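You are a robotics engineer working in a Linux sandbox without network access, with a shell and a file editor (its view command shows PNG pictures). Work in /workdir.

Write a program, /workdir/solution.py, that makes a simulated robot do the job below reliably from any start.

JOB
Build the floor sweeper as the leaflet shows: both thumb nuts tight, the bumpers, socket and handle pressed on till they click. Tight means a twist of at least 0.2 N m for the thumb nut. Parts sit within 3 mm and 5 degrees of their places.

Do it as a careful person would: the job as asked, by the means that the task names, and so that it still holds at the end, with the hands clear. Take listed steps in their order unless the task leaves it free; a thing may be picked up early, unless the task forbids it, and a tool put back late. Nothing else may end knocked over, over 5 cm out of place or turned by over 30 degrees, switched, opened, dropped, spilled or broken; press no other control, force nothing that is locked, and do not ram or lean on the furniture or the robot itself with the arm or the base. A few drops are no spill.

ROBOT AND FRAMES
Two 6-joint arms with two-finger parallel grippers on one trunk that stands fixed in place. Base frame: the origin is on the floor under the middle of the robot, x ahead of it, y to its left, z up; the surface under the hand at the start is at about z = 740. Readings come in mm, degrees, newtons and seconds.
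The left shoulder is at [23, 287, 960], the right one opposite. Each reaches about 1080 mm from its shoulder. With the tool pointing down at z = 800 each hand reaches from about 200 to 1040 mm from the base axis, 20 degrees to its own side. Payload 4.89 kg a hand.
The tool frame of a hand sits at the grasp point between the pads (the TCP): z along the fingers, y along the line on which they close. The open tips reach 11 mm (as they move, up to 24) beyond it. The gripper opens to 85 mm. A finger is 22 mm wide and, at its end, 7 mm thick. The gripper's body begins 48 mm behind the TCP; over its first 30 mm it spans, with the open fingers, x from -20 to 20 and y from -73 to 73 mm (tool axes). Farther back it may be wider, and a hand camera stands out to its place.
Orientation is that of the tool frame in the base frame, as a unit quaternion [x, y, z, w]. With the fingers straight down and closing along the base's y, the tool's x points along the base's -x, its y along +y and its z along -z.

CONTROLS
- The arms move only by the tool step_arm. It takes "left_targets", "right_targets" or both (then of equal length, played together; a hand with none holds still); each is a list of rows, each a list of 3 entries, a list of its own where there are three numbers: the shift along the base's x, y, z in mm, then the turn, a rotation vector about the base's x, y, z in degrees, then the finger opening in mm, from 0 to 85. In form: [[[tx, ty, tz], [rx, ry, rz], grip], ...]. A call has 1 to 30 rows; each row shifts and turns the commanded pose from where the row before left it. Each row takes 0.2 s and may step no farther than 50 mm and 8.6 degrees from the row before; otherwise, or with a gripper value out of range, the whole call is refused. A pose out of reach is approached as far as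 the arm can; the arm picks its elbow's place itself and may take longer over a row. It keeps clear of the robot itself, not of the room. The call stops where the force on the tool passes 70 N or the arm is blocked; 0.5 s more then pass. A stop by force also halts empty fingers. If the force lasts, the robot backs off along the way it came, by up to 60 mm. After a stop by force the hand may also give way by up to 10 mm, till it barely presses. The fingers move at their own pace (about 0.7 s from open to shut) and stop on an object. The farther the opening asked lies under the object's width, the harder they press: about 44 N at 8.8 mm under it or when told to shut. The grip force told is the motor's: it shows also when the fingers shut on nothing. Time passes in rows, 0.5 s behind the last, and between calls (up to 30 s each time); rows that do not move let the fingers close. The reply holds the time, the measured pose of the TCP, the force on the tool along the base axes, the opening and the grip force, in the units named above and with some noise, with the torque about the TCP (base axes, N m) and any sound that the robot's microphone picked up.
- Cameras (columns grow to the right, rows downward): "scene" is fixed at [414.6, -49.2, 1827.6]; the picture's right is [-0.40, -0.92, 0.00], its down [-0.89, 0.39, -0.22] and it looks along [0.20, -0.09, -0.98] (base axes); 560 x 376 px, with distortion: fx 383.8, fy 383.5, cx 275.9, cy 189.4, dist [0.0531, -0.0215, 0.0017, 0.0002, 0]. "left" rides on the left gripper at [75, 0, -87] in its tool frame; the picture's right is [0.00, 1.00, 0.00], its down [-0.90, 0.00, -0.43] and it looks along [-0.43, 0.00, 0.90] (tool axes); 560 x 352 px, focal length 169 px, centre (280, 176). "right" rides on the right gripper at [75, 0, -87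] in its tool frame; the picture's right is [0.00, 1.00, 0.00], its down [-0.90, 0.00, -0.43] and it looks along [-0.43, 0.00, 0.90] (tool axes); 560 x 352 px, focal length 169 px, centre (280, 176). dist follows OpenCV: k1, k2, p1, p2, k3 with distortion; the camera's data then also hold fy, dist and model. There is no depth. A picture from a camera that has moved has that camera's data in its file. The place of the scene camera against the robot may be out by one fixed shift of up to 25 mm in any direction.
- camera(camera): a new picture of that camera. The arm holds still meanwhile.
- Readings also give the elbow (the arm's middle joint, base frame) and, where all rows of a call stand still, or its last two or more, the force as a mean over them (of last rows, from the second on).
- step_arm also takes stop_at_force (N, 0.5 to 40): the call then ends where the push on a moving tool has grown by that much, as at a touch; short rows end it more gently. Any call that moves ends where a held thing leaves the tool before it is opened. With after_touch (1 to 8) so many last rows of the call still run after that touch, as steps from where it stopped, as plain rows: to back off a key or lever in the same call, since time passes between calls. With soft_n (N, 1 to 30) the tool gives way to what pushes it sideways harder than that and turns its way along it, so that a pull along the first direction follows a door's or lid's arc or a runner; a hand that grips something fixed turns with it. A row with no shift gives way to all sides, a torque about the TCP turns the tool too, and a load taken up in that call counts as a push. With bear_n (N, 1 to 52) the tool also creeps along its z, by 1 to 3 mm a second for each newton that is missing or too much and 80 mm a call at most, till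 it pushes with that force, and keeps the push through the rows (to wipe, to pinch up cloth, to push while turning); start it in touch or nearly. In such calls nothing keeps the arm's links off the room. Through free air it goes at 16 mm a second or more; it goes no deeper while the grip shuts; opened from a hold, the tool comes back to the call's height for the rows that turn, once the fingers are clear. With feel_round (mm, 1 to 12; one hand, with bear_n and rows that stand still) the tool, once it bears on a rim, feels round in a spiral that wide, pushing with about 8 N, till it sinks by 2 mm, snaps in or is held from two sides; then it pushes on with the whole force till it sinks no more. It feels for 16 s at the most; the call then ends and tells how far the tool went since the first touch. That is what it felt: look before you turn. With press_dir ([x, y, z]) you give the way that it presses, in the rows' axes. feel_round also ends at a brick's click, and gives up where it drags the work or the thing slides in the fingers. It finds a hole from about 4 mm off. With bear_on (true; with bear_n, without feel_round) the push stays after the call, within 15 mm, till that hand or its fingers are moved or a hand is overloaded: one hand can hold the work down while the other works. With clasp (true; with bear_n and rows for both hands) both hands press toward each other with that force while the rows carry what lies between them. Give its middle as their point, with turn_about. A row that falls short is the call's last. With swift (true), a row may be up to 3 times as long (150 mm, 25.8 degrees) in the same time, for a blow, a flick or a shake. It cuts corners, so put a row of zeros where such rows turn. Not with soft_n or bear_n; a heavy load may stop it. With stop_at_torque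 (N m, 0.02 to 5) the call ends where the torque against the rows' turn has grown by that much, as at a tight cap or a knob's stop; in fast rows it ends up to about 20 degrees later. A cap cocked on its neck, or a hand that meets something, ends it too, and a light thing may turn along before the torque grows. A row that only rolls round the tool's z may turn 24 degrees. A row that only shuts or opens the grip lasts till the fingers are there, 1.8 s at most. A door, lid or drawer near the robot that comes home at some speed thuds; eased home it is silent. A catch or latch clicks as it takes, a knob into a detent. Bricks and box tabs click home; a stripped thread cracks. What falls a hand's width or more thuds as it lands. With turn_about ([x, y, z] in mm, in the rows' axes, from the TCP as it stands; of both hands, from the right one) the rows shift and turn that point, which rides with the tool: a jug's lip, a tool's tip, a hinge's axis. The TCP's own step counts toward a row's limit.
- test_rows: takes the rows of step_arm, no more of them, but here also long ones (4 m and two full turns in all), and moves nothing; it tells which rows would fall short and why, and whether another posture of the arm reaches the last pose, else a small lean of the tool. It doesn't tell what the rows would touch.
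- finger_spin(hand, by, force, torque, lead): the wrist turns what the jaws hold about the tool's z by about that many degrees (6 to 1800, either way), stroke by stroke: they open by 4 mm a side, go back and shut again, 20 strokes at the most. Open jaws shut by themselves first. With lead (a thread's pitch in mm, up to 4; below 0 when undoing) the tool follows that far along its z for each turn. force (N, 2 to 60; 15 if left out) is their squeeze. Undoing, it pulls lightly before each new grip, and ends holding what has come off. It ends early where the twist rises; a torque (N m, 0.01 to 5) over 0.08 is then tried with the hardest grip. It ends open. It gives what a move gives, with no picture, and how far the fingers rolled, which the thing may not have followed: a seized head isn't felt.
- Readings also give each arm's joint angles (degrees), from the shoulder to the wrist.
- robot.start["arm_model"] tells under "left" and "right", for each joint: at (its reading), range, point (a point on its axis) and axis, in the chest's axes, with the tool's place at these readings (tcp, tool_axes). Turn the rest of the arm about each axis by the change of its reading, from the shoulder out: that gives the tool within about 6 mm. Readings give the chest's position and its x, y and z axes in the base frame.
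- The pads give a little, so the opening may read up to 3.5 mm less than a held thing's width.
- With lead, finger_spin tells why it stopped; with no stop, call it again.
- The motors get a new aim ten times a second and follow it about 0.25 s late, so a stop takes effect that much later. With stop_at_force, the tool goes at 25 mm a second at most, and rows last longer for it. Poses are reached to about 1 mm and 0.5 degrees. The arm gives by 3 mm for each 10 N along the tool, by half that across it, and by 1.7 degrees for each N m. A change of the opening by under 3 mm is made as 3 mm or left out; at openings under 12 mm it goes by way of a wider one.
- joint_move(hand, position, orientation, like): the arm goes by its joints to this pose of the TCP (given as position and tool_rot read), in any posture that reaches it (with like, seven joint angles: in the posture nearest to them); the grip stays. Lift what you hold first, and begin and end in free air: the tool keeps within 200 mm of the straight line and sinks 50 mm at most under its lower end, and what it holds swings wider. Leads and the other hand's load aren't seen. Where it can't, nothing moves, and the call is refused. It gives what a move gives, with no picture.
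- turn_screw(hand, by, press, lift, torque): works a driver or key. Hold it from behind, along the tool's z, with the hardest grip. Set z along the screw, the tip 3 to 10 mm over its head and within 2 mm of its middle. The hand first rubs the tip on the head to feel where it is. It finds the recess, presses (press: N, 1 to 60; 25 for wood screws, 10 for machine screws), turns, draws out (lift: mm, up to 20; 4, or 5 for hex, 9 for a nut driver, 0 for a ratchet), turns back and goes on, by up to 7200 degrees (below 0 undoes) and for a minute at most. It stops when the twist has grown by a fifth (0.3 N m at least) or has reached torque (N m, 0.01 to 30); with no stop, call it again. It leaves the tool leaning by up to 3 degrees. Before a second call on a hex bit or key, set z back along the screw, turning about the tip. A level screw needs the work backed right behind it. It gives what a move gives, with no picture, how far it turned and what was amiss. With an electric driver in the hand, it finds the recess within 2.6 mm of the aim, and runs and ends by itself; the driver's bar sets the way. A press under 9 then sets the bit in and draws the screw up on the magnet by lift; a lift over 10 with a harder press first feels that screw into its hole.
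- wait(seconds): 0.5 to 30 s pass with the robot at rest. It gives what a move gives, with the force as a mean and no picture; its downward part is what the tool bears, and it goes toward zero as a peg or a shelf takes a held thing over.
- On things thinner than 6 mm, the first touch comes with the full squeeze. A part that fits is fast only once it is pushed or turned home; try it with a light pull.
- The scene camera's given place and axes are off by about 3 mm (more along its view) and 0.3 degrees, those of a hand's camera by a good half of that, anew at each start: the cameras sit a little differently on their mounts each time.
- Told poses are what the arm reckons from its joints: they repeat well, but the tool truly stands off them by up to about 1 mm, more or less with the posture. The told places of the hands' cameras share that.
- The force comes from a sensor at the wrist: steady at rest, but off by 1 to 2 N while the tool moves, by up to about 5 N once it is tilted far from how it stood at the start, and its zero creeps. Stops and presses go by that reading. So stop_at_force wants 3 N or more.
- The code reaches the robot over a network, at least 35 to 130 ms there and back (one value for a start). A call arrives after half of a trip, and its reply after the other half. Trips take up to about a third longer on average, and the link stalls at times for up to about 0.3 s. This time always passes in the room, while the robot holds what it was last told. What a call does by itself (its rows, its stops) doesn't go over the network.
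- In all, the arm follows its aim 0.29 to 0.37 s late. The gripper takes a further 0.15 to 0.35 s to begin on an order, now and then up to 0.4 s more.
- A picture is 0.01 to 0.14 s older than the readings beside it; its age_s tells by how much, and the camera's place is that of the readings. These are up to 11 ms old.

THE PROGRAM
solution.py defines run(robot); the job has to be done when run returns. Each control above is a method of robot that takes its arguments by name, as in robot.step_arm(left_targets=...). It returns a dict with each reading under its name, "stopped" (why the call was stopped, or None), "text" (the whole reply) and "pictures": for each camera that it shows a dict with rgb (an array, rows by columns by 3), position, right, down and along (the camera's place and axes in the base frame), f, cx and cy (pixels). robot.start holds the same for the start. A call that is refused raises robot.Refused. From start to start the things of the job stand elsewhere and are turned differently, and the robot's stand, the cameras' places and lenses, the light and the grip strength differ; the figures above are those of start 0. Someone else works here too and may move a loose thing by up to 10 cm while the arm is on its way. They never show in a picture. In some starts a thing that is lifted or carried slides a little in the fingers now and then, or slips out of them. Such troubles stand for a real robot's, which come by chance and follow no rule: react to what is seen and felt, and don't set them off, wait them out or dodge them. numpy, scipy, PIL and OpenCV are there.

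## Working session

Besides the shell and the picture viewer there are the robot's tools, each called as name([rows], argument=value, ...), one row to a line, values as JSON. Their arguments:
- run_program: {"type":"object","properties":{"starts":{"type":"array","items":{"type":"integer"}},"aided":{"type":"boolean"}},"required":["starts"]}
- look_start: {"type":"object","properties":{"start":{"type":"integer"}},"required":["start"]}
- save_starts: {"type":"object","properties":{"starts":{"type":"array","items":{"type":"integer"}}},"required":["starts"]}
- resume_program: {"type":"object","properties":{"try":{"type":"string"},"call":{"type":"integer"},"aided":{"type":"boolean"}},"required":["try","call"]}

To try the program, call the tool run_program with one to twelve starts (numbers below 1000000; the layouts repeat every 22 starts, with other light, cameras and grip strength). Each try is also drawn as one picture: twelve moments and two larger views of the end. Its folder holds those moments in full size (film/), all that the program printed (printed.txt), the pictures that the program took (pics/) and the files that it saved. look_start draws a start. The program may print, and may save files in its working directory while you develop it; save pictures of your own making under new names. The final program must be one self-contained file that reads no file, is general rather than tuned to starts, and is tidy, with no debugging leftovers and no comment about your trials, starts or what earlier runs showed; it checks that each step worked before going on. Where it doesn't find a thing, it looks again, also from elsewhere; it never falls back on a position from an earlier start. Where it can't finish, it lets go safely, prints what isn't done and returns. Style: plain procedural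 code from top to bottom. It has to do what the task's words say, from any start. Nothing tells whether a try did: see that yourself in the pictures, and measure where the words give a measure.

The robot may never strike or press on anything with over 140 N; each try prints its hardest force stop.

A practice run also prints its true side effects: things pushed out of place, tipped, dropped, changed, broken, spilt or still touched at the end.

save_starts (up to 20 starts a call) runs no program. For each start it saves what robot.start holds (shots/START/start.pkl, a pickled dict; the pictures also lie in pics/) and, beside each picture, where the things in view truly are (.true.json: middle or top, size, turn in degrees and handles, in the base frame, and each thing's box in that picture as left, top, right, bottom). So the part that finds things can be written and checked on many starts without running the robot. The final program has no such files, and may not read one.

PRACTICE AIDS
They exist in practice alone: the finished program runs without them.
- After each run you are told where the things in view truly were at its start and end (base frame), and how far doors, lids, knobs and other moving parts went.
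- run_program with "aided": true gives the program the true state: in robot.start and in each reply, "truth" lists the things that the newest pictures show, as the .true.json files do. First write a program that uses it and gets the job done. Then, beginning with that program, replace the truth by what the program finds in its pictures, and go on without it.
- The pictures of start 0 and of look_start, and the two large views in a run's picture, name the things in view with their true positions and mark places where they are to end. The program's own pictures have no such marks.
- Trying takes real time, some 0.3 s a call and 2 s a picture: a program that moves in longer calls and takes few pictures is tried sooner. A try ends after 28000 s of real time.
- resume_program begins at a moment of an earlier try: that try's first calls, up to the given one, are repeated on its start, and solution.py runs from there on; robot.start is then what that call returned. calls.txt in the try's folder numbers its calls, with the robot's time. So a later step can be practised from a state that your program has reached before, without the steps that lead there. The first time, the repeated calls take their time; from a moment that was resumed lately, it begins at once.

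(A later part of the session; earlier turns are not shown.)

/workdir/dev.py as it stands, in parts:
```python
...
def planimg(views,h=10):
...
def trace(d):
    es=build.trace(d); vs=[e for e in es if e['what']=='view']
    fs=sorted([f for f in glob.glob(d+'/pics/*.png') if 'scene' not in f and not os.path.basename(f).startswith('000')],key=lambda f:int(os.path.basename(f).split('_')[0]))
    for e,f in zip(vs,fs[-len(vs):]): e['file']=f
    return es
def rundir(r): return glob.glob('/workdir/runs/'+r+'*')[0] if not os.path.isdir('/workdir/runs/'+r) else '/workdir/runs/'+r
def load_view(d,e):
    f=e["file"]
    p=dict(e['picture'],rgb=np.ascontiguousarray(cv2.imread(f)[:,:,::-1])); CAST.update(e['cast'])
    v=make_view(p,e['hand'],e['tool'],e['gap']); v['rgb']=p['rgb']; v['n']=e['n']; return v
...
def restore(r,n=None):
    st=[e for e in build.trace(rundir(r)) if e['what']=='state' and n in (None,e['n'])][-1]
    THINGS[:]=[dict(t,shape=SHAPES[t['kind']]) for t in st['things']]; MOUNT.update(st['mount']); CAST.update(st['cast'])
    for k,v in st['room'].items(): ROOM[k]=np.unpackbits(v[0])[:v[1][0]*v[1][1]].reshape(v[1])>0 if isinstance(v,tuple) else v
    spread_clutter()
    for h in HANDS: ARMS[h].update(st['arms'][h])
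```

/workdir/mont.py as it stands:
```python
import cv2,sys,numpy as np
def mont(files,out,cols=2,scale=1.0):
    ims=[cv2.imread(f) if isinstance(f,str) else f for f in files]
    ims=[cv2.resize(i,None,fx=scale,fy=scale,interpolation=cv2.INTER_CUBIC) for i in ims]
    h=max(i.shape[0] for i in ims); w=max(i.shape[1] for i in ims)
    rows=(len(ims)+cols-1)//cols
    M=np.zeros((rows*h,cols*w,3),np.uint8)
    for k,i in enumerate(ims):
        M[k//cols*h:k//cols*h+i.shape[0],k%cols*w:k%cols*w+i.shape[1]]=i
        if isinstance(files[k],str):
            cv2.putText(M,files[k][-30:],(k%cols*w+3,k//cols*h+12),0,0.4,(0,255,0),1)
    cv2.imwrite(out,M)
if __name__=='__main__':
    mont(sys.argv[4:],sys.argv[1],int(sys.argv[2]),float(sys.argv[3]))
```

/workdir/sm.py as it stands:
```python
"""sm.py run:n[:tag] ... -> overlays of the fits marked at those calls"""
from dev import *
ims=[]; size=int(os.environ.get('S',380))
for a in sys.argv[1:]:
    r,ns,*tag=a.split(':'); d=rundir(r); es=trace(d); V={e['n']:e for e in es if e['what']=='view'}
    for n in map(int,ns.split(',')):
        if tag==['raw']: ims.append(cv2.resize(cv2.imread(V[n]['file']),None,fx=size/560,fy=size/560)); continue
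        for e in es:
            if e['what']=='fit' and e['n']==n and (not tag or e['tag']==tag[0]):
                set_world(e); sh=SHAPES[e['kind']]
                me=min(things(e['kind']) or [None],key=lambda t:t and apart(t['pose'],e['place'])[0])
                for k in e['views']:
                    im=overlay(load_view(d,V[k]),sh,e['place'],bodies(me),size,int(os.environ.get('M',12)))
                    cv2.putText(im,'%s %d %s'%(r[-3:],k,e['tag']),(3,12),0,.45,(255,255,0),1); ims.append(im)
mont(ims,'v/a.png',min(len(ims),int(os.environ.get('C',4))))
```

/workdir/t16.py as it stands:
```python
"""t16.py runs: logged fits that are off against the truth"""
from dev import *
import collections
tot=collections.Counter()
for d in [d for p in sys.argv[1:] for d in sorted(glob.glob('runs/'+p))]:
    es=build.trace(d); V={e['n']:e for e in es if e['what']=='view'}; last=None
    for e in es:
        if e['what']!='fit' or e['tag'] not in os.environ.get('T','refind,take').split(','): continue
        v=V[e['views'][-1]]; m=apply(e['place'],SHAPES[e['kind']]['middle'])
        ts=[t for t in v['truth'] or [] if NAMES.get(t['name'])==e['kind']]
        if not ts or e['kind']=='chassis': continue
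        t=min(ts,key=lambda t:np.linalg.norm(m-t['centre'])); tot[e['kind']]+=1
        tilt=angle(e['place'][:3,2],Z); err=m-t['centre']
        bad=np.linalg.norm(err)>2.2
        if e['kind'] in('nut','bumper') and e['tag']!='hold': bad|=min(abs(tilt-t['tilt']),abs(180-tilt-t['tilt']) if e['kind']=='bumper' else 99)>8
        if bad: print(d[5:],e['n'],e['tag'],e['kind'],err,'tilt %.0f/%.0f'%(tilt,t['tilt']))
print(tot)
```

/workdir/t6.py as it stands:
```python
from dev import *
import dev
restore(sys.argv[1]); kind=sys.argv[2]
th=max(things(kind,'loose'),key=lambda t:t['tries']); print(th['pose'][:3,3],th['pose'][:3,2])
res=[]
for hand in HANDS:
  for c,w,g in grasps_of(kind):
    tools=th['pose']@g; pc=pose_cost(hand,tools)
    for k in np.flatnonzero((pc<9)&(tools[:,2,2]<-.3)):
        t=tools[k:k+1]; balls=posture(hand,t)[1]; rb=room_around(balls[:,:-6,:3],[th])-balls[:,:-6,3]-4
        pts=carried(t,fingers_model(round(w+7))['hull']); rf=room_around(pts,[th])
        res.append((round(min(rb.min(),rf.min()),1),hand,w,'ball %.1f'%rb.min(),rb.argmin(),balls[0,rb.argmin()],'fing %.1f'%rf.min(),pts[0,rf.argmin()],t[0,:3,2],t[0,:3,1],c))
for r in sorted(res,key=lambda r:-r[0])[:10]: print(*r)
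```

run_program(starts=[45,46,47,48,49,50,51,52,53,54,58,65], aided=true)

```text
start 45: the program ran to its end; ended at 1762 s after 651 calls; force stops 0; side effects: none; picture: runs/016_start45/film.png
truly, at the start (base frame, mm): sweeper chassis middle [605.0, 62.0, 768.0], turned -87.0 degrees; brush roller middle [510.0, -182.0, 766.0], turned 115.0 degrees; drive wheel middle [741.0, -310.0, 754.0], turned 165.0 degrees; drive wheel middle [821.0, -317.0, 754.0], turned 78.0 degrees; drive wheel middle [621.0, -302.0, 754.0], turned -98.0 degrees; drive wheel middle [833.0, -179.0, 754.0], turned 116.0 degrees; brush comb middle [595.0, -195.0, 761.0], turned -90.0 degrees; dust pan middle [765.0, 283.0, 756.0], turned 91.0 degrees; brush comb middle [642.0, -195.0, 761.0], turned -90.0 degrees; dust pan middle [872.0, 356.0, 756.0], turned 163.0 degrees; sweeper cover middle [478.0, 350.0, 757.0], turned 75.0 degrees; thumb nut middle [403.0, 145.0, 747.0], turned 78.0 degrees; corner bumper middle [458.0, 28.0, 747.0], turned 21.0 degrees; thumb nut middle [768.0, 161.0, 755.0], turned -133.0 degrees; corner bumper middle [759.0, -43.0, 755.0], turned -87.0 degrees; handle socket middle [695.0, 232.0, 752.0], turned 76.0 degrees
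truly, at the end (base frame, mm): sweeper chassis middle [607.0, 60.0, 768.0], turned -88.0 degrees; sweeper cover middle [609.0, 61.0, 783.0], turned 92.0 degrees; thumb nut middle [604.0, 146.0, 790.0], turned 72.0 degrees; corner bumper middle [548.0, -58.0, 757.0], turned -38.0 degrees; thumb nut middle [611.0, -25.0, 790.0], turned 155.0 degrees; corner bumper middle [539.0, 174.0, 757.0], turned -11.0 degrees; handle socket middle [609.0, 61.0, 806.0], turned 148.0 degrees; telescopic handle middle [609.0, 61.0, 912.0], turned -61.0 degrees; lane divider middle [585.0, -554.0, 773.0], turned -90.0 degrees; lane divider middle [585.0, -508.0, 773.0], turned -90.0 degrees; lane divider middle [585.0, -462.0, 773.0], turned -90.0 degrees; lane divider middle [585.0, -416.0, 773.0], turned -90.0 degrees; divider holder middle [635.0, -485.0, 752.0], turned -90.0 degrees; dishcloth middle [594.0, 761.0, 759.0], its own corners [[551.0, 793.0, 741.0], [542.0, 695.0, 741.0], [686.0, 679.0, 741.0], [679.0, 877.0, 743.0]], 29% lying open; display base middle [605.0, -740.0, 753.0], turned -90.0 degrees; display header middle [740.0, -485.0, 810.0], turned -90.0 degrees
The sweeper is built.
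calls 651 clock 1762.1 real 3512 cpu 221

start 46: the program ran to its end; ended at 1736 s after 619 calls; force stops 0; side effects: none; picture: runs/016_start46/film.png
truly, at the start (base frame, mm): sweeper chassis middle [645.0, -90.0, 768.0], turned -90.0 degrees; brush roller middle [512.0, -186.0, 758.0], turned -104.0 degrees; drive wheel middle [587.0, -293.0, 766.0], turned 128.0 degrees; drive wheel middle [767.0, -406.0, 766.0], turned 105.0 degrees; drive wheel middle [856.0, -389.0, 754.0], turned -148.0 degrees; drive wheel middle [673.0, -453.0, 754.0], turned -99.0 degrees; brush comb middle [645.0, -345.0, 761.0], turned -90.0 degrees; dust pan middle [747.0, 217.0, 756.0], turned -89.0 degrees; brush comb middle [692.0, -345.0, 761.0], turned -90.0 degrees; dust pan middle [820.0, 214.0, 756.0], turned -94.0 degrees; sweeper cover middle [559.0, 242.0, 757.0], turned 79.0 degrees; thumb nut middle [680.0, 87.0, 747.0], turned -133.0 degrees; corner bumper middle [834.0, -137.0, 747.0], turned 101.0 degrees; thumb nut middle [750.0, 93.0, 747.0], turned 74.0 degrees; corner bumper middle [767.0, -225.0, 751.0], turned -160.0 degrees; handle socket middle [913.0, 186.0, 752.0], turned -168.0 degrees
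truly, at the end (base frame, mm): sweeper chassis middle [646.0, -92.0, 768.0], turned -91.0 degrees; sweeper cover middle [648.0, -92.0, 783.0], turned 89.0 degrees; thumb nut middle [647.0, -6.0, 790.0], turned -165.0 degrees; corner bumper middle [584.0, 25.0, 757.0], turned -180.0 degrees; thumb nut middle [645.0, -177.0, 790.0], turned 5.0 degrees; corner bumper middle [581.0, -207.0, 757.0], turned 45.0 degrees; handle socket middle [648.0, -92.0, 806.0], turned 60.0 degrees; telescopic handle middle [648.0, -92.0, 912.0], turned -69.0 degrees; lane divider middle [635.0, -566.0, 773.0], turned -90.0 degrees; lane divider middle [635.0, -612.0, 773.0], turned -90.0 degrees; lane divider middle [635.0, -658.0, 773.0], turned -90.0 degrees; dishcloth middle [644.0, 611.0, 759.0], its own corners [[601.0, 643.0, 741.0], [592.0, 545.0, 741.0], [737.0, 529.0, 741.0], [729.0, 727.0, 743.0]], 29% lying open; lane divider middle [635.0, -704.0, 773.0], turned -90.0 degrees
The sweeper is built.
calls 619 clock 1735.6 real 3424 cpu 219

start 47: the program ran to its end; ended at 1796 s after 644 calls; force stops 0; side effects: none; picture: runs/016_start47/film.png
truly, at the start (base frame, mm): sweeper chassis middle [646.0, 53.0, 768.0], turned -92.0 degrees; brush roller middle [606.0, -219.0, 766.0], turned 97.0 degrees; drive wheel middle [708.0, -325.0, 754.0], turned -94.0 degrees; drive wheel middle [746.0, -249.0, 766.0], turned 3.0 degrees; drive wheel middle [485.0, -276.0, 754.0], turned -4.0 degrees; drive wheel middle [886.0, -288.0, 754.0], turned 69.0 degrees; brush comb middle [645.0, -195.0, 761.0], turned -90.0 degrees; dust pan middle [754.0, 342.0, 756.0], turned -91.0 degrees; brush comb middle [692.0, -195.0, 761.0], turned -90.0 degrees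; dust pan middle [841.0, 309.0, 756.0], turned -92.0 degrees; sweeper cover middle [596.0, 316.0, 757.0], turned 174.0 degrees; thumb nut middle [521.0, -112.0, 747.0], turned 56.0 degrees; corner bumper middle [764.0, 215.0, 747.0], turned 85.0 degrees; thumb nut middle [846.0, 136.0, 747.0], turned -10.0 degrees; corner bumper middle [677.0, -315.0, 747.0], turned 65.0 degrees; handle socket middle [507.0, 37.0, 752.0], turned 137.0 degrees
truly, at the end (base frame, mm): sweeper chassis middle [648.0, 51.0, 768.0], turned -92.0 degrees; sweeper cover middle [650.0, 51.0, 783.0], turned 88.0 degrees; thumb nut middle [644.0, -35.0, 790.0], turned 60.0 degrees; corner bumper middle [589.0, 170.0, 757.0], turned 21.0 degrees; thumb nut middle [652.0, 136.0, 790.0], turned -89.0 degrees; corner bumper middle [579.0, -62.0, 757.0], turned -160.0 degrees; handle socket middle [650.0, 51.0, 806.0], turned 63.0 degrees; telescopic handle middle [650.0, 51.0, 912.0], turned -57.0 degrees; lane divider middle [635.0, -554.0, 773.0], turned -90.0 degrees; lane divider middle [635.0, -508.0, 773.0], turned -90.0 degrees; lane divider middle [635.0, -462.0, 773.0], turned -90.0 degrees; lane divider middle [635.0, -416.0, 773.0], turned -90.0 degrees
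bumper: the bumper is no longer in the fingers
The sweeper is built.
calls 644 clock 1796.3 real 3536 cpu 223

start 48: the program ran to its end; ended at 1612 s after 635 calls; force stops 0; side effects: none; picture: runs/016_start48/film.png
truly, at the start (base frame, mm): sweeper chassis middle [572.0, 118.0, 768.0], turned 14.0 degrees; brush roller middle [635.0, -145.0, 769.0], turned -90.0 degrees; drive wheel middle [843.0, -40.0, 759.0], turned -173.0 degrees; drive wheel middle [540.0, -123.0, 754.0], turned 61.0 degrees; drive wheel middle [914.0, -115.0, 754.0], turned -108.0 degrees; drive wheel middle [850.0, -261.0, 754.0], turned -161.0 degrees; brush comb middle [695.0, -145.0, 761.0], turned -90.0 degrees; dust pan middle [759.0, 411.0, 756.0], turned 148.0 degrees; brush comb middle [742.0, -145.0, 761.0], turned -90.0 degrees; dust pan middle [920.0, 415.0, 756.0], turned -100.0 degrees; sweeper cover middle [577.0, 357.0, 757.0], turned 107.0 degrees; thumb nut middle [840.0, 162.0, 755.0], turned -90.0 degrees; corner bumper middle [747.0, 212.0, 747.0], turned -93.0 degrees; thumb nut middle [762.0, 307.0, 747.0], turned 128.0 degrees; corner bumper middle [763.0, -283.0, 747.0], turned 158.0 degrees; handle socket middle [891.0, 68.0, 752.0], turned -76.0 degrees
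truly, at the end (base frame, mm): sweeper chassis middle [572.0, 119.0, 768.0], turned 14.0 degrees; sweeper cover middle [574.0, 119.0, 783.0], turned 14.0 degrees; thumb nut middle [489.0, 98.0, 790.0], turned -145.0 degrees; corner bumper middle [700.0, 85.0, 757.0], turned -79.0 degrees; thumb nut middle [655.0, 140.0, 790.0], turned 119.0 degrees; corner bumper middle [476.0, 29.0, 757.0], turned 174.0 degrees; handle socket middle [574.0, 119.0, 806.0], turned 30.0 degrees; telescopic handle middle [574.0, 119.0, 912.0], turned -56.0 degrees; lane divider middle [685.0, -504.0, 773.0], turned -90.0 degrees; lane divider middle [685.0, -458.0, 773.0], turned -90.0 degrees
The sweeper is built.
calls 635 clock 1611.6 real 3457 cpu 221

start 49: the program ran to its end; ended at 1572 s after 602 calls; force stops 0; side effects: none; picture: runs/016_start49/film.png
truly, at the start (base frame, mm): sweeper chassis middle [581.0, 89.0, 768.0], turned -97.0 degrees; brush roller middle [439.0, -179.0, 758.0], turned 25.0 degrees; drive wheel middle [733.0, -210.0, 766.0], turned 155.0 degrees; drive wheel middle [843.0, -268.0, 754.0], turned 65.0 degrees; drive wheel middle [551.0, -215.0, 766.0], turned 104.0 degrees; drive wheel middle [610.0, -305.0, 754.0], turned 53.0 degrees; brush comb middle [595.0, -195.0, 761.0], turned -90.0 degrees; dust pan middle [642.0, 392.0, 756.0], turned 114.0 degrees; brush comb middle [642.0, -195.0, 761.0], turned -90.0 degrees; dust pan middle [855.0, 366.0, 756.0], turned -179.0 degrees; sweeper cover middle [460.0, 405.0, 757.0], turned -88.0 degrees; thumb nut middle [704.0, 244.0, 747.0], turned -16.0 degrees; corner bumper middle [414.0, 141.0, 747.0], turned -105.0 degrees; thumb nut middle [715.0, -74.0, 747.0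], turned 81.0 degrees; corner bumper middle [776.0, 65.0, 747.0], turned 34.0 degrees; handle socket middle [725.0, 67.0, 771.0], turned -95.0 degrees
truly, at the end (base frame, mm): sweeper chassis middle [583.0, 87.0, 768.0], turned -96.0 degrees; sweeper cover middle [584.0, 87.0, 783.0], turned -96.0 degrees; thumb nut middle [593.0, 172.0, 790.0], turned -49.0 degrees; corner bumper middle [532.0, 210.0, 757.0], turned -3.0 degrees; thumb nut middle [574.0, 2.0, 790.0], turned -37.0 degrees; corner bumper middle [507.0, -21.0, 757.0], turned -50.0 degrees; handle socket middle [584.0, 87.0, 806.0], turned -102.0 degrees; telescopic handle middle [584.0, 87.0, 912.0], turned -63.0 degrees; lane divider middle [585.0, -554.0, 773.0], turned -90.0 degrees; lane divider middle [585.0, -508.0, 773.0], turned -90.0 degrees; lane divider middle [585.0, -462.0, 773.0], turned -90.0 degrees; lane divider middle [585.0, -416.0, 773.0], turned -90.0 degrees; divider holder middle [635.0, -485.0, 752.0], turned -90.0 degrees; dishcloth middle [594.0, 761.0, 759.0], its own corners [[551.0, 793.0, 741.0], [542.0, 695.0, 741.0], [687.0, 679.0, 741.0], [680.0, 877.0, 743.0]], 29% lying open; display base middle [605.0, -740.0, 753.0], turned -90.0 degrees; display header middle [740.0, -485.0, 810.0], turned -90.0 degrees
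The sweeper is built.
calls 602 clock 1572.4 real 3454 cpu 200

start 50: the program ran to its end; ended at 1845 s after 684 calls; force stops 0; side effects: none; picture: runs/016_start50/film.png
truly, at the start (base frame, mm): sweeper chassis middle [667.0, -77.0, 768.0], turned -92.0 degrees; brush roller middle [507.0, -259.0, 763.0], turned -7.0 degrees; drive wheel middle [617.0, -459.0, 754.0], turned -36.0 degrees; drive wheel middle [858.0, -341.0, 754.0], turned 177.0 degrees; drive wheel middle [805.0, -471.0, 754.0], turned 165.0 degrees; drive wheel middle [766.0, -512.0, 754.0], turned 96.0 degrees; brush comb middle [645.0, -345.0, 761.0], turned -90.0 degrees; dust pan middle [743.0, 171.0, 756.0], turned -94.0 degrees; brush comb middle [692.0, -345.0, 761.0], turned -90.0 degrees; dust pan middle [862.0, 239.0, 756.0], turned 25.0 degrees; sweeper cover middle [568.0, 231.0, 757.0], turned 35.0 degrees; thumb nut middle [549.0, -136.0, 747.0], turned -90.0 degrees; corner bumper middle [818.0, 128.0, 747.0], turned 54.0 degrees; thumb nut middle [462.0, -122.0, 747.0], turned 160.0 degrees; corner bumper middle [970.0, -324.0, 747.0], turned -21.0 degrees; handle socket middle [416.0, -46.0, 752.0], turned -147.0 degrees
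truly, at the end (base frame, mm): sweeper chassis middle [668.0, -81.0, 768.0], turned -92.0 degrees; drive wheel middle [710.0, 2.0, 759.0], turned -92.0 degrees; sweeper cover middle [669.0, -81.0, 783.0], turned 88.0 degrees; thumb nut middle [670.0, 4.0, 790.0], turned -139.0 degrees; corner bumper middle [607.0, 37.0, 757.0], turned -25.0 degrees; thumb nut middle [665.0, -167.0, 790.0], turned 148.0 degrees; corner bumper middle [600.0, -195.0, 757.0], turned -7.0 degrees; handle socket middle [669.0, -81.0, 806.0], turned -78.0 degrees; telescopic handle middle [669.0, -81.0, 912.0], turned -68.0 degrees; lane divider middle [635.0, -566.0, 773.0], turned -90.0 degrees; lane divider middle [635.0, -612.0, 773.0], turned -90.0 degrees; lane divider middle [635.0, -658.0, 773.0], turned -90.0 degrees; lane divider middle [635.0, -704.0, 773.0], turned -90.0 degrees
The sweeper is built.
calls 684 clock 1844.8 real 3554 cpu 246

start 51: the program ran to its end; ended at 1810 s after 660 calls; force stops 0; side effects: none; picture: runs/016_start51/film.png
truly, at the start (base frame, mm): sweeper chassis middle [587.0, -75.0, 768.0], turned -90.0 degrees; brush roller middle [444.0, -247.0, 758.0], turned -67.0 degrees; drive wheel middle [426.0, -64.0, 754.0], turned 19.0 degrees; drive wheel middle [814.0, -358.0, 754.0], turned -180.0 degrees; drive wheel middle [649.0, -455.0, 754.0], turned 2.0 degrees; drive wheel middle [486.0, -366.0, 754.0], turned -116.0 degrees; brush comb middle [595.0, -345.0, 761.0], turned -90.0 degrees; dust pan middle [695.0, 131.0, 756.0], turned 87.0 degrees; brush comb middle [642.0, -345.0, 761.0], turned -90.0 degrees; dust pan middle [702.0, 256.0, 756.0], turned -14.0 degrees; sweeper cover middle [482.0, 195.0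, 757.0], turned 87.0 degrees; thumb nut middle [772.0, 89.0, 747.0], turned 28.0 degrees; corner bumper middle [725.0, -137.0, 755.0], turned 11.0 degrees; thumb nut middle [758.0, -30.0, 755.0], turned 3.0 degrees; corner bumper middle [771.0, -474.0, 747.0], turned -112.0 degrees; handle socket middle [791.0, 18.0, 752.0], turned 86.0 degrees
truly, at the end (base frame, mm): sweeper chassis middle [589.0, -77.0, 768.0], turned -91.0 degrees; sweeper cover middle [590.0, -78.0, 783.0], turned 89.0 degrees; thumb nut middle [588.0, -163.0, 790.0], turned -23.0 degrees; corner bumper middle [523.0, -192.0, 757.0], turned 85.0 degrees; thumb nut middle [590.0, 8.0, 790.0], turned 7.0 degrees; corner bumper middle [526.0, 40.0, 757.0], turned -140.0 degrees; handle socket middle [590.0, -78.0, 806.0], turned 168.0 degrees; telescopic handle middle [590.0, -78.0, 912.0], turned -59.0 degrees; lane divider middle [585.0, -566.0, 773.0], turned -90.0 degrees; lane divider middle [585.0, -612.0, 773.0], turned -90.0 degrees; lane divider middle [585.0, -658.0, 773.0], turned -90.0 degrees; dishcloth middle [594.0, 611.0, 759.0], its own corners [[551.0, 643.0, 741.0], [542.0, 545.0, 741.0], [687.0, 529.0, 741.0], [679.0, 727.0, 743.0]], 29% lying open; lane divider middle [585.0, -704.0, 773.0], turned -90.0 degrees; divider holder middle [635.0, -635.0, 752.0], turned -90.0 degrees; display header middle [737.0, -635.0, 810.0], turned -90.0 degrees
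wheel: no way leads to where the hands meet
bumper: the fingers met something on the way to the bumper
The sweeper is built.
calls 660 clock 1810.4 real 3776 cpu 233

start 52: the program ran to its end; ended at 733 s after 240 calls; force stops 0; side effects: none; picture: runs/016_start52/film.png
truly, at the start (base frame, mm): sweeper chassis middle [606.0, -20.0, 768.0], turned 179.0 degrees; brush roller middle [642.0, -185.0, 758.0], turned -154.0 degrees; drive wheel middle [736.0, -200.0, 769.0], turned -66.0 degrees; drive wheel middle [543.0, -280.0, 757.0], turned 21.0 degrees; drive wheel middle [1011.0, -239.0, 755.0], turned -71.0 degrees; drive wheel middle [959.0, -326.0, 754.0], turned -86.0 degrees; brush comb middle [661.0, -294.0, 761.0], turned -66.0 degrees; dust pan middle [825.0, 233.0, 756.0], turned -79.0 degrees; brush comb middle [704.0, -275.0, 761.0], turned -66.0 degrees; dust pan middle [951.0, 362.0, 756.0], turned 140.0 degrees; sweeper cover middle [618.0, 229.0, 757.0], turned 43.0 degrees; thumb nut middle [908.0, 149.0, 752.0], turned 61.0 degrees; corner bumper middle [948.0, 256.0, 747.0], turned -14.0 degrees; thumb nut middle [783.0, 129.0, 747.0], turned 175.0 degrees; corner bumper middle [816.0, -45.0, 747.0], turned -36.0 degrees; handle socket middle [809.0, 54.0, 752.0], turned -155.0 degrees
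truly, at the end (base frame, mm): sweeper chassis middle [606.0, -20.0, 768.0], turned 179.0 degrees; brush roller middle [607.0, -20.0, 759.0], turned 179.0 degrees; drive wheel middle [689.0, -62.0, 759.0], turned -1.0 degrees; drive wheel middle [522.0, -58.0, 759.0], turned 179.0 degrees; drive wheel middle [1006.0, -249.0, 754.0], turned 19.0 degrees; drive wheel middle [691.0, 18.0, 759.0], turned 179.0 degrees; brush comb middle [661.0, -294.0, 761.0], turned -66.0 degrees; dust pan middle [825.0, 233.0, 756.0], turned -79.0 degrees; brush comb middle [704.0, -275.0, 761.0], turned -66.0 degrees; dust pan middle [951.0, 362.0, 756.0], turned 140.0 degrees; sweeper cover middle [618.0, 229.0, 757.0], turned 43.0 degrees; thumb nut middle [908.0, 149.0, 752.0], turned 61.0 degrees; corner bumper middle [948.0, 256.0, 747.0], turned -14.0 degrees; thumb nut middle [783.0, 129.0, 747.0], turned 175.0 degrees; corner bumper middle [816.0, -45.0, 747.0], turned -36.0 degrees; handle socket middle [809.0, 54.0, 752.0], turned -155.0 degrees
wheel: the fingers can't get at the wheel
wheel: the fingers can't get at the wheel
wheel: the fingers can't get at the wheel
wheel: the fingers can't get at the wheel
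wheel: the fingers met something on the way to the wheel
wheel: the fingers met something on the way to the wheel
wheel: the fingers can't get at the wheel
wheel: the fingers can't get at the wheel
Not built in: wheel, comb, comb, pan, pan, cover, nut, nut, bumper, bumper, socket, handle.
calls 240 clock 733.2 real 1418 cpu 244

start 53: the program ran to its end; ended at 1830 s after 689 calls; force stops 0; side effects: none; picture: runs/016_start53/film.png
truly, at the start (base frame, mm): sweeper chassis middle [643.0, -86.0, 768.0], turned -88.0 degrees; brush roller middle [506.0, -134.0, 758.0], turned -79.0 degrees; drive wheel middle [496.0, -396.0, 754.0], turned 21.0 degrees; drive wheel middle [746.0, -470.0, 754.0], turned -101.0 degrees; drive wheel middle [852.0, -355.0, 755.0], turned -140.0 degrees; drive wheel middle [822.0, -168.0, 759.0], turned -176.0 degrees; brush comb middle [645.0, -345.0, 761.0], turned -90.0 degrees; dust pan middle [642.0, 186.0, 756.0], turned 97.0 degrees; brush comb middle [692.0, -345.0, 761.0], turned -90.0 degrees; dust pan middle [757.0, 208.0, 756.0], turned -109.0 degrees; sweeper cover middle [452.0, 171.0, 757.0], turned 86.0 degrees; thumb nut middle [776.0, -27.0, 755.0], turned -92.0 degrees; corner bumper middle [810.0, -81.0, 751.0], turned -53.0 degrees; thumb nut middle [980.0, -358.0, 747.0], turned 128.0 degrees; corner bumper middle [806.0, -140.0, 752.0], turned -21.0 degrees; handle socket middle [886.0, 210.0, 752.0], turned 14.0 degrees
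truly, at the end (base frame, mm): sweeper chassis middle [645.0, -87.0, 768.0], turned -88.0 degrees; drive wheel middle [602.0, -4.0, 759.0], turned -88.0 degrees; drive wheel middle [682.0, -1.0, 759.0], turned 92.0 degrees; sweeper cover middle [646.0, -87.0, 783.0], turned 92.0 degrees; thumb nut middle [642.0, -1.0, 790.0], turned -93.0 degrees; corner bumper middle [577.0, 27.0, 757.0], turned -136.0 degrees; thumb nut middle [648.0, -172.0, 790.0], turned 64.0 degrees; corner bumper middle [585.0, -205.0, 757.0], turned 87.0 degrees; handle socket middle [646.0, -87.0, 806.0], turned 98.0 degrees; telescopic handle middle [646.0, -87.0, 912.0], turned -67.0 degrees; lane divider middle [635.0, -566.0, 773.0], turned -90.0 degrees; lane divider middle [635.0, -612.0, 773.0], turned -90.0 degrees; lane divider middle [635.0, -658.0, 773.0], turned -90.0 degrees; dishcloth middle [644.0, 611.0, 759.0], its own corners [[601.0, 643.0, 741.0], [592.0, 545.0, 741.0], [737.0, 529.0, 741.0], [729.0, 727.0, 743.0]], 29% lying open; lane divider middle [635.0, -704.0, 773.0], turned -90.0 degrees
comb: the comb is no longer in the fingers
comb: the fingers did not shut on the comb as planned
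pan: the pan is no longer in the fingers
The sweeper is built.
calls 689 clock 1830.1 real 3520 cpu 232

start 54: the program ran to its end; ended at 1706 s after 649 calls; force stops 0; side effects: none; picture: runs/016_start54/film.png
truly, at the start (base frame, mm): sweeper chassis middle [552.0, 88.0, 768.0], turned -122.0 degrees; brush roller middle [561.0, -144.0, 766.0], turned -51.0 degrees; drive wheel middle [749.0, -75.0, 754.0], turned 119.0 degrees; drive wheel middle [929.0, -216.0, 754.0], turned 159.0 degrees; drive wheel middle [788.0, -183.0, 766.0], turned -121.0 degrees; drive wheel middle [769.0, -317.0, 754.0], turned -125.0 degrees; brush comb middle [643.0, -187.0, 761.0], turned -89.0 degrees; dust pan middle [744.0, 342.0, 756.0], turned -98.0 degrees; brush comb middle [690.0, -187.0, 761.0], turned -89.0 degrees; dust pan middle [836.0, 296.0, 756.0], turned 93.0 degrees; sweeper cover middle [555.0, 408.0, 757.0], turned -144.0 degrees; thumb nut middle [933.0, 319.0, 747.0], turned 16.0 degrees; corner bumper middle [797.0, 136.0, 755.0], turned 11.0 degrees; thumb nut middle [717.0, 43.0, 747.0], turned -136.0 degrees; corner bumper middle [726.0, 96.0, 747.0], turned 161.0 degrees; handle socket middle [838.0, -53.0, 754.0], turned 42.0 degrees
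truly, at the end (base frame, mm): sweeper chassis middle [553.0, 88.0, 768.0], turned -123.0 degrees; drive wheel middle [542.0, -5.0, 759.0], turned -122.0 degrees; sweeper cover middle [555.0, 87.0, 783.0], turned -123.0 degrees; thumb nut middle [507.0, 16.0, 790.0], turned 22.0 degrees; corner bumper middle [437.0, 24.0, 757.0], turned 132.0 degrees; thumb nut middle [599.0, 160.0, 790.0], turned -130.0 degrees; corner bumper middle [562.0, 220.0, 757.0], turned -125.0 degrees; handle socket middle [555.0, 87.0, 806.0], turned -18.0 degrees; telescopic handle middle [555.0, 87.0, 912.0], turned -66.0 degrees; lane divider middle [635.0, -554.0, 773.0], turned -90.0 degrees; lane divider middle [635.0, -508.0, 773.0], turned -90.0 degrees; lane divider middle [635.0, -462.0, 773.0], turned -90.0 degrees; lane divider middle [635.0, -416.0, 773.0], turned -90.0 degrees
wheel: the fingers met something on the way to the wheel
The sweeper is built.
calls 649 clock 1706.1 real 3403 cpu 217

start 58: the program ran to its end; ended at 1669 s after 624 calls; force stops 0; side effects: none; picture: runs/016_start58/film.png
truly, at the start (base frame, mm): sweeper chassis middle [517.0, 93.0, 768.0], turned 94.0 degrees; brush roller middle [535.0, -195.0, 769.0], turned -90.0 degrees; drive wheel middle [434.0, -236.0, 754.0], turned -14.0 degrees; drive wheel middle [774.0, -304.0, 754.0], turned -101.0 degrees; drive wheel middle [841.0, -265.0, 754.0], turned -130.0 degrees; drive wheel middle [554.0, -294.0, 758.0], turned 74.0 degrees; brush comb middle [595.0, -195.0, 761.0], turned -90.0 degrees; dust pan middle [728.0, 331.0, 756.0], turned 90.0 degrees; brush comb middle [642.0, -195.0, 761.0], turned -90.0 degrees; dust pan middle [833.0, 407.0, 756.0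], turned -39.0 degrees; sweeper cover middle [562.0, 334.0, 757.0], turned -9.0 degrees; thumb nut middle [669.0, 155.0, 747.0], turned 28.0 degrees; corner bumper middle [784.0, 141.0, 753.0], turned -42.0 degrees; thumb nut middle [669.0, 67.0, 747.0], turned -74.0 degrees; corner bumper middle [728.0, -59.0, 753.0], turned -165.0 degrees; handle socket middle [771.0, 223.0, 752.0], turned -158.0 degrees
truly, at the end (base frame, mm): sweeper chassis middle [519.0, 93.0, 768.0], turned 94.0 degrees; sweeper cover middle [520.0, 93.0, 783.0], turned -86.0 degrees; thumb nut middle [512.0, 178.0, 790.0], turned -24.0 degrees; corner bumper middle [574.0, 214.0, 757.0], turned -122.0 degrees; thumb nut middle [525.0, 8.0, 790.0], turned -70.0 degrees; corner bumper middle [591.0, -18.0, 757.0], turned 108.0 degrees; handle socket middle [520.0, 93.0, 806.0], turned 71.0 degrees; telescopic handle middle [520.0, 93.0, 912.0], turned -60.0 degrees; lane divider middle [585.0, -554.0, 773.0], turned -90.0 degrees; lane divider middle [585.0, -508.0, 773.0], turned -90.0 degrees; lane divider middle [585.0, -462.0, 773.0], turned -90.0 degrees; lane divider middle [585.0, -416.0, 773.0], turned -90.0 degrees; divider holder middle [635.0, -485.0, 752.0], turned -90.0 degrees; dishcloth middle [594.0, 761.0, 759.0], its own corners [[551.0, 793.0, 741.0], [542.0, 695.0, 741.0], [687.0, 679.0, 741.0], [680.0, 877.0, 743.0]], 29% lying open; display base middle [605.0, -740.0, 753.0], turned -90.0 degrees; display header middle [740.0, -485.0, 810.0], turned -90.0 degrees
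The sweeper is built.
calls 624 clock 1668.5 real 3368 cpu 225

start 65: the program ran to its end; ended at 804 s after 245 calls; force stops 0; side effects: none; picture: runs/016_start65/film.png
truly, at the start (base frame, mm): sweeper chassis middle [494.0, 17.0, 768.0], turned 10.0 degrees; brush roller middle [566.0, -235.0, 762.0], turned -53.0 degrees; drive wheel middle [915.0, -236.0, 754.0], turned 17.0 degrees; drive wheel middle [910.0, -276.0, 754.0], turned -170.0 degrees; drive wheel middle [758.0, -34.0, 754.0], turned 123.0 degrees; drive wheel middle [797.0, -346.0, 754.0], turned 54.0 degrees; brush comb middle [695.0, -195.0, 761.0], turned -90.0 degrees; dust pan middle [798.0, 398.0, 756.0], turned 78.0 degrees; brush comb middle [742.0, -195.0, 761.0], turned -90.0 degrees; dust pan middle [953.0, 366.0, 756.0], turned 38.0 degrees; sweeper cover middle [549.0, 313.0, 757.0], turned -5.0 degrees; thumb nut middle [664.0, 71.0, 747.0], turned 13.0 degrees; corner bumper middle [751.0, 273.0, 747.0], turned 15.0 degrees; thumb nut middle [756.0, 200.0, 747.0], turned 40.0 degrees; corner bumper middle [697.0, 120.0, 747.0], turned -109.0 degrees; handle socket middle [866.0, 241.0, 752.0], turned 107.0 degrees
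truly, at the end (base frame, mm): sweeper chassis middle [494.0, 17.0, 768.0], turned 10.0 degrees; brush roller middle [493.0, 17.0, 759.0], turned 10.0 degrees; drive wheel middle [915.0, -236.0, 754.0], turned 17.0 degrees; drive wheel middle [910.0, -276.0, 754.0], turned -170.0 degrees; drive wheel middle [584.0, -8.0, 759.0], turned -170.0 degrees; drive wheel middle [418.0, -37.0, 759.0], turned -170.0 degrees; brush comb middle [695.0, -195.0, 761.0], turned -90.0 degrees; dust pan middle [798.0, 398.0, 756.0], turned 78.0 degrees; brush comb middle [742.0, -195.0, 761.0], turned -90.0 degrees; dust pan middle [953.0, 366.0, 756.0], turned 38.0 degrees; sweeper cover middle [549.0, 313.0, 757.0], turned -5.0 degrees; thumb nut middle [664.0, 71.0, 747.0], turned 13.0 degrees; corner bumper middle [751.0, 273.0, 747.0], turned 15.0 degrees; thumb nut middle [756.0, 200.0, 747.0], turned 40.0 degrees; corner bumper middle [697.0, 120.0, 747.0], turned -109.0 degrees; handle socket middle [866.0, 241.0, 752.0], turned 107.0 degrees
wheel: the wheel is no longer in the fingers
wheel: the fingers can't get at the wheel
wheel: the fingers can't get at the wheel
wheel: the fingers can't get at the wheel
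wheel: the fingers can't get at the wheel
wheel: the fingers can't get at the wheel
wheel: the fingers can't get at the wheel
wheel: the fingers can't get at the wheel
wheel: the fingers can't get at the wheel
Not built in: wheel, wheel, comb, comb, pan, pan, cover, nut, nut, bumper, bumper, socket, handle.
calls 245 clock 803.5 real 1572 cpu 308
```

```bash
cd /workdir; W=200 ./lg 016_start52 190 240; python3 t6.py 016_start52 wheel; ./lg 016_start52 190 240 all | grep TOUCH
```

```text
[195 510s] refind wheel [1010.95 -238.85 754.54] [-0.12 0.36 0.93] (0.44 0.44) moved 0.45
[195 510s] TROUBLE wheel the fingers can't get at the wheel
[200 528s] refind wheel [1011.09 -238.97 755.02] [-0.13 0.35 0.93] (0.85 0.85) moved 0.52
[200 528s] TROUBLE wheel the fingers can't get at the wheel
[206 561s] refind wheel [1011.01 -238.56 754.73] [-0.12 0.37 0.92] (0.43 0.43) moved 0.51
[206 561s] TROUBLE wheel the fingers can't get at the wheel
[211 585s] refind wheel [1011.31 -238.66 754.71] [-0.12 0.36 0.92] (0.83 0.83) moved 0.32
[215 606s] take wheel [-0.55 -0.12 -0.07 0.08 -0.02 0.02] 0.74
[217 608s] TROUBLE wheel the fingers met something on the way to the wheel
[223 622s] refind wheel [1005.16 -246.04 754.53] [-0.5 -0.05 0.86] (0.88 0.88) moved 9.61
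[227 661s] take wheel [-0.44 0.06 -0.13 0.01 -0.01 0.01] 0.89
[229 664s] TROUBLE wheel the fingers met something on the way to the wheel
[234 673s] refind wheel [1005.74 -248.37 753.65] [-0.47 -0.17 0.87] (0.87 0.87) moved 2.55
[234 673s] TROUBLE wheel the fingers can't get at the wheel
[238 701s] refind wheel [1005.38 -248.17 754.38] [-0.47 -0.18 0.86] (0.77 0.77) moved 0.83
[238 701s] TROUBLE wheel the fingers can't get at the wheel
[240 733s] STATE end
[1005.38 -248.17  754.38] [-0.47 -0.18  0.86]
-5.5 right 38 ball -3.8 13 [ 749.23 -471.24  964.49   55.  ] fing -5.5 [ 986.78 -264.54  734.5 ] [ 0.36  0.42 -0.83] [-0.81 -0.3  -0.5 ] 0.75
-5.5 right 38 ball -3.8 13 [ 749.23 -471.24  964.49   55.  ] fing -5.5 [ 986.78 -264.54  734.5 ] [ 0.36  0.42 -0.83] [0.81 0.3  0.5 ] 0.75
-5.6 right 38 ball -5.6 10 [ 784.07 -299.53  918.5    48.  ] fing -5.4 [ 980.54 -247.92  734.58] [ 0.54 -0.07 -0.84] [0.81 0.3  0.5 ] 0.75
-5.6 right 38 ball -5.6 10 [ 784.07 -299.53  918.5    48.  ] fing -5.4 [ 980.54 -247.92  734.58] [ 0.54 -0.07 -0.84] [-0.81 -0.3  -0.5 ] 0.75
-6.1 right 38 ball -6.1 8 [ 825.96 -344.97  945.29   50.  ] fing -4.5 [ 990.18 -268.68  735.48] [ 0.33  0.4  -0.86] [-0.74 -0.46 -0.5 ] 0.75
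-6.1 right 38 ball -6.1 8 [ 825.96 -344.97  945.29   50.  ] fing -4.5 [ 990.18 -268.68  735.48] [ 0.33  0.4  -0.86] [0.74 0.46 0.5 ] 0.75
-7.3 right 38 ball -2.8 9 [ 726.62 -211.73  822.21   48.  ] fing -7.3 [ 988.22 -262.62  732.67] [ 0.76 -0.17 -0.63] [0.53 0.73 0.44] 0.75
-7.3 right 38 ball -2.8 9 [ 726.62 -211.73  822.21   48.  ] fing -7.3 [ 988.22 -262.62  732.67] [ 0.76 -0.17 -0.63] [-0.53 -0.73 -0.44] 0.75
-7.4 right 38 ball -7.4 8 [ 826.95 -343.92  942.66   50.  ] fing -7.1 [ 991.16 -267.49  732.91] [ 0.33  0.4  -0.86] [-0.74 -0.46 -0.5 ] 0.0
-7.4 right 38 ball -7.4 8 [ 826.95 -343.92  942.66   50.  ] fing -7.1 [ 991.16 -267.49  732.91] [ 0.33  0.4  -0.86] [0.74 0.46 0.5 ] 0.0
[217 608s] . step right 7 52.00 {'stop_at_force': 6} p (990.60 -231.70 787.90) F (-0.40 2.00 0.00) T (-0.17 -0.11 -0.11) gap 52.10 0.00 stopped in row 5 (right hand): TOUCH the tool got
[229 664s] . step right 7 52.00 {'stop_at_force': 6} p (982.20 -240.90 781.20) F (-1.70 0.60 -0.10) T (-0.18 -0.13 -0.08) gap 52.10 0.00 stopped in row 5 (right hand): TOUCH the tool got
```

```bash
cd /workdir && for r in runs/016*; do grep TROUBLE $r/log.txt | cut -c1-130 | uniq -f2 -c | sed "s/^/${r: -2}/"; done; python3 t16.py '016*'
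```

```text
47      1 [510 1504s] TROUBLE bumper the bumper is no longer in the fingers
51      1 [96 270s] TROUBLE wheel no way leads to where the hands meet
51      1 [551 1545s] TROUBLE bumper the fingers met something on the way to the bumper
52      4 [189 485s] TROUBLE wheel the fingers can't get at the wheel
52      2 [217 608s] TROUBLE wheel the fingers met something on the way to the wheel
52      2 [234 673s] TROUBLE wheel the fingers can't get at the wheel
53      1 [277 671s] TROUBLE comb the comb is no longer in the fingers
53      1 [290 702s] TROUBLE comb the fingers did not shut on the comb as planned
53      1 [339 796s] TROUBLE pan the pan is no longer in the fingers
54      1 [87 243s] TROUBLE wheel the fingers met something on the way to the wheel
65      1 [161 436s] TROUBLE wheel the wheel is no longer in the fingers
65      8 [210 551s] TROUBLE wheel the fingers can't get at the wheel
016_start45 333 refind pan [  0.89 -39.37   0.16] tilt 0/0
016_start47 171 refind wheel [ 2.11 -0.06  1.  ] tilt 90/9
016_start48 347 refind pan [88.99 39.02 -1.84] tilt 6/0
016_start50 359 refind pan [76.41 57.21 -4.44] tilt 161/0
016_start51 383 take cover [-1.67 -0.16  1.43] tilt 0/0
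016_start51 558 refind bumper [17.21 13.53 20.15] tilt 21/0
016_start53 268 take comb [ 0.91 12.05  0.06] tilt 0/9
016_start53 281 refind comb [-1.69 -1.76 -5.46] tilt 90/116
016_start53 283 take comb [-1.3  -1.78 -5.42] tilt 90/116
016_start58 312 refind pan [-40.16  12.92  16.95] tilt 143/0
Counter({'wheel': 142, 'pan': 48, 'bumper': 45, 'comb': 44, 'nut': 40, 'roller': 24, 'socket': 21, 'cover': 20, 'handle': 4})
```

```bash
cd /workdir && cat > pl.py <<'E'
"""pl.py run [n]: plan picture of the survey with the world at a state"""
from dev import *
d=rundir(sys.argv[1]); es=trace(d); V=[e for e in es if e['what']=='view'][:10]
restore(sys.argv[1],int(sys.argv[2]) if len(sys.argv)>2 else None)
cv2.imwrite('v/plan.png',planimg([load_view(d,e) for e in V]))
E
python3 pl.py 016_start52; S=560 C=3 python3 sm.py 016_start52:211,215,227:raw
```

```text
(no output)
```

View /workdir/v/plan.png

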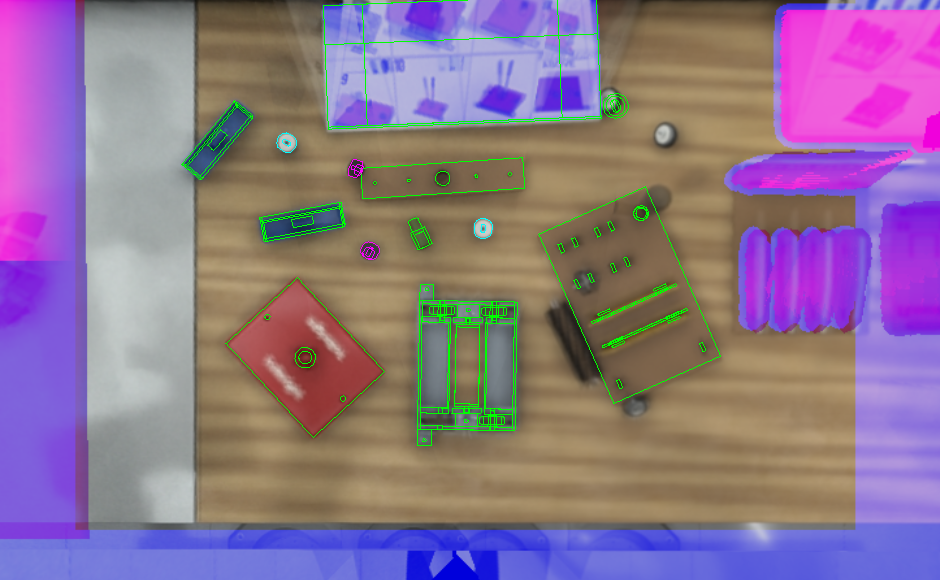

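View /workdir/v/a.png

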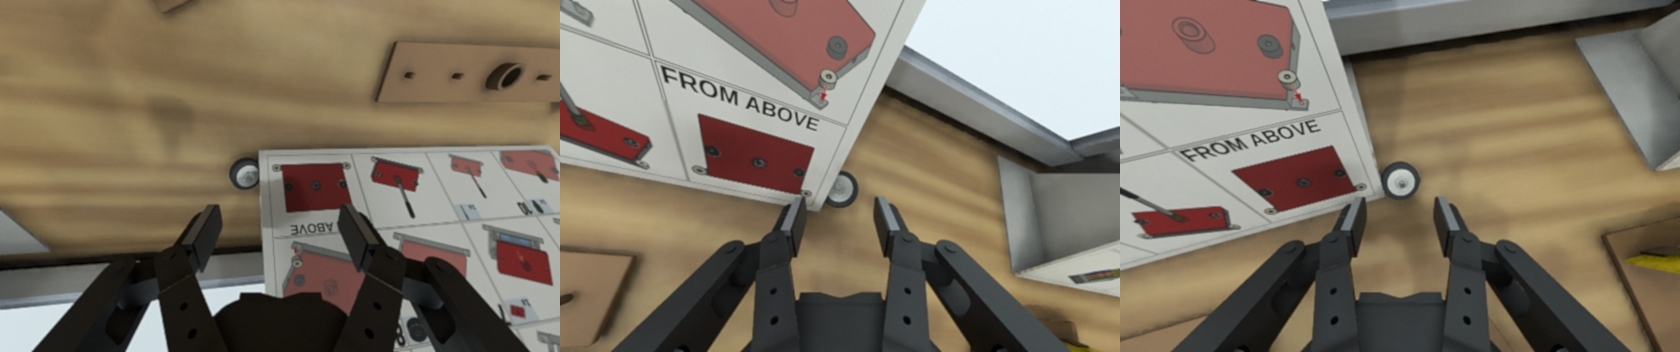

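```bash
cd /workdir && for r in runs/01[56]*; do awk -v r=${r: -2} '/pick option/{last=$0} /\] take /{if(last){split(last,a," "); if(a[7]>6.5) print r,$4,last}; last=""}' $r/log.txt; done | tr -s ' ' | cut -c1-120; W=230 ./lg 016_start54 80 88 all; grep 'pick option' runs/016_start54/log.txt | grep '^\[8' | tail -1;  W=230 ./lg 016_start51 546 552 all; grep 'pick option' runs/016_start51/log.txt | grep '^\[54' | tail -1; ./lg 016_start51 90 97
```

```text
33 bumper [718 1984s] pick option left 10.20 10.51 0 27.20 14 3.39 [ 0. -0.01 -1. ]
34 nut [462 1094s] pick option left 6.88 9.37 1.50 26.80 7 0.46 [-0.66 -0.53 -0.54]
39 wheel [171 489s] pick option right 15.44 16.60 1.50 38 14 0.97 [-0.08 -0.19 -0.98]
40 wheel [199 504s] pick option right 5.78 7.78 1 38 7 0.75 [ 0.38 0.09 -0.92]
40 bumper [614 1734s] pick option left 10.02 10.42 0 27.20 14 2.83 [-0.01 -0. -1. ]
43 wheel [238 651s] pick option right 16.98 18.84 1.50 38 14 0.47 [-0.05 -0.09 -0.99]
44 wheel [226 615s] pick option right 5.71 7.06 1 38 14 0.79 [ 0.37 -0.39 -0.84]
46 wheel [183 477s] pick option right 5.76 6.58 1.50 38 14 1.46 [-0.08 -0.26 -0.96]
48 wheel [207 484s] pick option right 6.39 7.10 1.50 38 14 1.70 [ 0.02 -0.02 -1. ]
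50 wheel [131 347s] pick option right 17.86 18.18 1.50 38 14 3.39 [ 0.46 -0.63 -0.63]
52 wheel [211 585s] pick option right 18.68 20.25 1.50 38 14 0.63 [ 0.69 -0.11 -0.71]
52 wheel [223 622s] pick option right 20.53 22.09 1.50 38 14 0.64 [ 0.63 -0.13 -0.76]
53 comb [281 678s] pick option right 34.61 35.71 1.50 26 14 1.04 [ 0.06 0.04 -1. ]
[80 222s] . step right 15 85.00 p (775.00 -50.20 801.50) F (0.00 0.10 0.90) T (0.01 -0.01 0.03) gap 85.00 0.10 
[81 222s] . view right
[82 228s] . step right 27 85.00 p (717.50 -50.00 815.20) F (0.30 -1.10 1.10) T (0.20 0.00 -0.05) gap 85.00 0.10 
[83 228s] . view right
[83 228s] refind wheel [749.08 -74.97 754.59] [ 0.26 -0.44 0.86] (0.82 0.82) moved 3.25
[84 240s] . step right 19 19.60 p (728.10 -12.10 793.80) F (0.80 2.70 0.50) T (-0.09 0.05 -0.15) gap 19.10 0.20 
[85 240s] . view right
[85 240s] take wheel [-0.38 0.36 -0.33 -0.16 0.1 0.1 ] 0.49
[86 241s] . step right 2 19.60 p (731.00 -22.50 787.60) F (-0.20 3.40 0.90) T (-0.11 0.01 -0.06) gap 19.10 0.10 
[87 243s] . step right 7 19.60 {'stop_at_force': 6} p (737.40 -39.70 777.50) F (-0.10 2.30 0.40) T (-0.10 -0.02 -0.05) gap 19.10 0.10 stopped in row 7 (right hand): TOUCH the tool got
[87 243s] TROUBLE wheel the fingers met something on the way to the wheel
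[88 245s] . step right 9 19.60 {'stop_at_force': 15} p (726.10 -7.00 797.10) F (0.30 2.70 0.80) T (-0.05 0.03 -0.13) gap 19.10 0.00 
[83 228s]    pick option right 2.78 3.80 0 12.60 7 2.71 [ 0.27 -0.82 -0.51]
[546 1523s] . view right
[546 1523s] refind bumper [ 771.58 -472.82 747.16] [0. 0. 1.] (0.88 0.95) moved 4.24
[547 1539s] . step right 30 41.20 p (718.70 -474.90 854.20) F (-1.00 0.10 -0.20) T (-0.06 -0.13 -0.02) gap 41.20 0.10 
[548 1542s] . step right 11 41.20 p (779.20 -473.60 815.30) F (-0.90 -0.10 0.30) T (-0.02 -0.11 -0.01) gap 41.20 0.10 
[549 1542s] . view right
[549 1542s] take bumper [-0.62 0.25 0.04 0.02 -0.04 0. ] 0.68
[550 1543s] . step right 2 41.20 p (777.60 -474.10 802.50) F (-0.20 0.10 0.50) T (-0.04 0.00 -0.03) gap 41.20 0.10 
[551 1545s] . step right 7 41.20 {'stop_at_force': 6} p (775.80 -473.60 785.30) F (-1.30 -1.20 2.20) T (-0.05 -0.10 0.00) gap 41.20 0.00 stopped in row 6 (right hand): TOUCH the tool got
[551 1545s] TROUBLE bumper the fingers met something on the way to the bumper
[552 1548s] . step right 9 41.20 {'stop_at_force': 15} p (781.00 -473.30 824.90) F (-1.10 -0.20 -0.20) T (-0.04 -0.13 -0.03) gap 41.20 0.00 
[546 1523s]    pick option right 1.84 2.07 1 27.20 14 4.14 [-0.12  0.01 -0.99]
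[93 259s] hold wheel [-0.52 0.19 0.08 0.19 1.52 0.11] 0.30 0.39 0 True
[93 259s] placing right inf None
[93 259s] handover 5 [440.65 8.19 838.05] [-0.11 0.86 -0.5 ] [ 0.16 -0.84 -0.52]
[95 268s] hold wheel [ 0.33 0.35 0.08 0.49 -1.19 0.26] 0.71 0.90 0 True
[95 268s] NO ROUTE left [ 400. 560. 1090.] [427.1 86.18 868.53] (30.00 -150.00)
[96 270s] TROUBLE wheel no way leads to where the hands meet
```

```bash
cd /workdir && python3 pl.py 016_start51 $(grep 'STATE nut' runs/016_start51/log.txt | tail -1 | sed 's/\[//; s/ .*//'); S=560 C=3 python3 sm.py 016_start54:83,85:raw 016_start51:546,549,558:raw 016_start53:268:raw;  ./lg 016_start51 552 575;  ./lg 016_start54 88 105; grep 'pick option' runs/016_start54/log.txt | grep '^\[9' | tail -1
```

```text
[558 1569s] refind bumper [ 737.21 -488.47 767.15] [-0.22 -0.28 0.93] (0.14 0.16) moved 42.73
[563 1590s] refind bumper [ 721.01 -501.02 747.11] [-0. 0. 1.] (0.81 0.97) moved 0.99
[565 1609s] take bumper [-0.58 0.28 0.03 -0.02 -0.04 0. ] 0.99
[573 1618s] hold bumper [ 0.4 0.06 0.31 -0.01 -0.07 -0. ] 0.61 0.75 0 True
[573 1618s] placing right 0.40 0.00
[93 257s] refind wheel [ 768.65 -316.66 754.41] [0.29 0.42 0.86] (0.73 0.73) moved 3.58
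[95 267s] take wheel [ 0.16 -0.11 -0.11 0.01 0.06 -0.01] 0.71
[103 277s] hold wheel [-0.48 -0.22 -0.27 0.02 1.03 -0.01] 0.39 0.70 0 True
[103 277s] placing right inf None
[103 277s] handover 18 [653.73 -12.64 873.56] [ 0.48 0.73 -0.49] [-0.36 -0.8 -0.48]
[93 257s]    pick option right 3.37 3.47 0 38 14 6.25 [-0.04  0.01 -1.  ]
```

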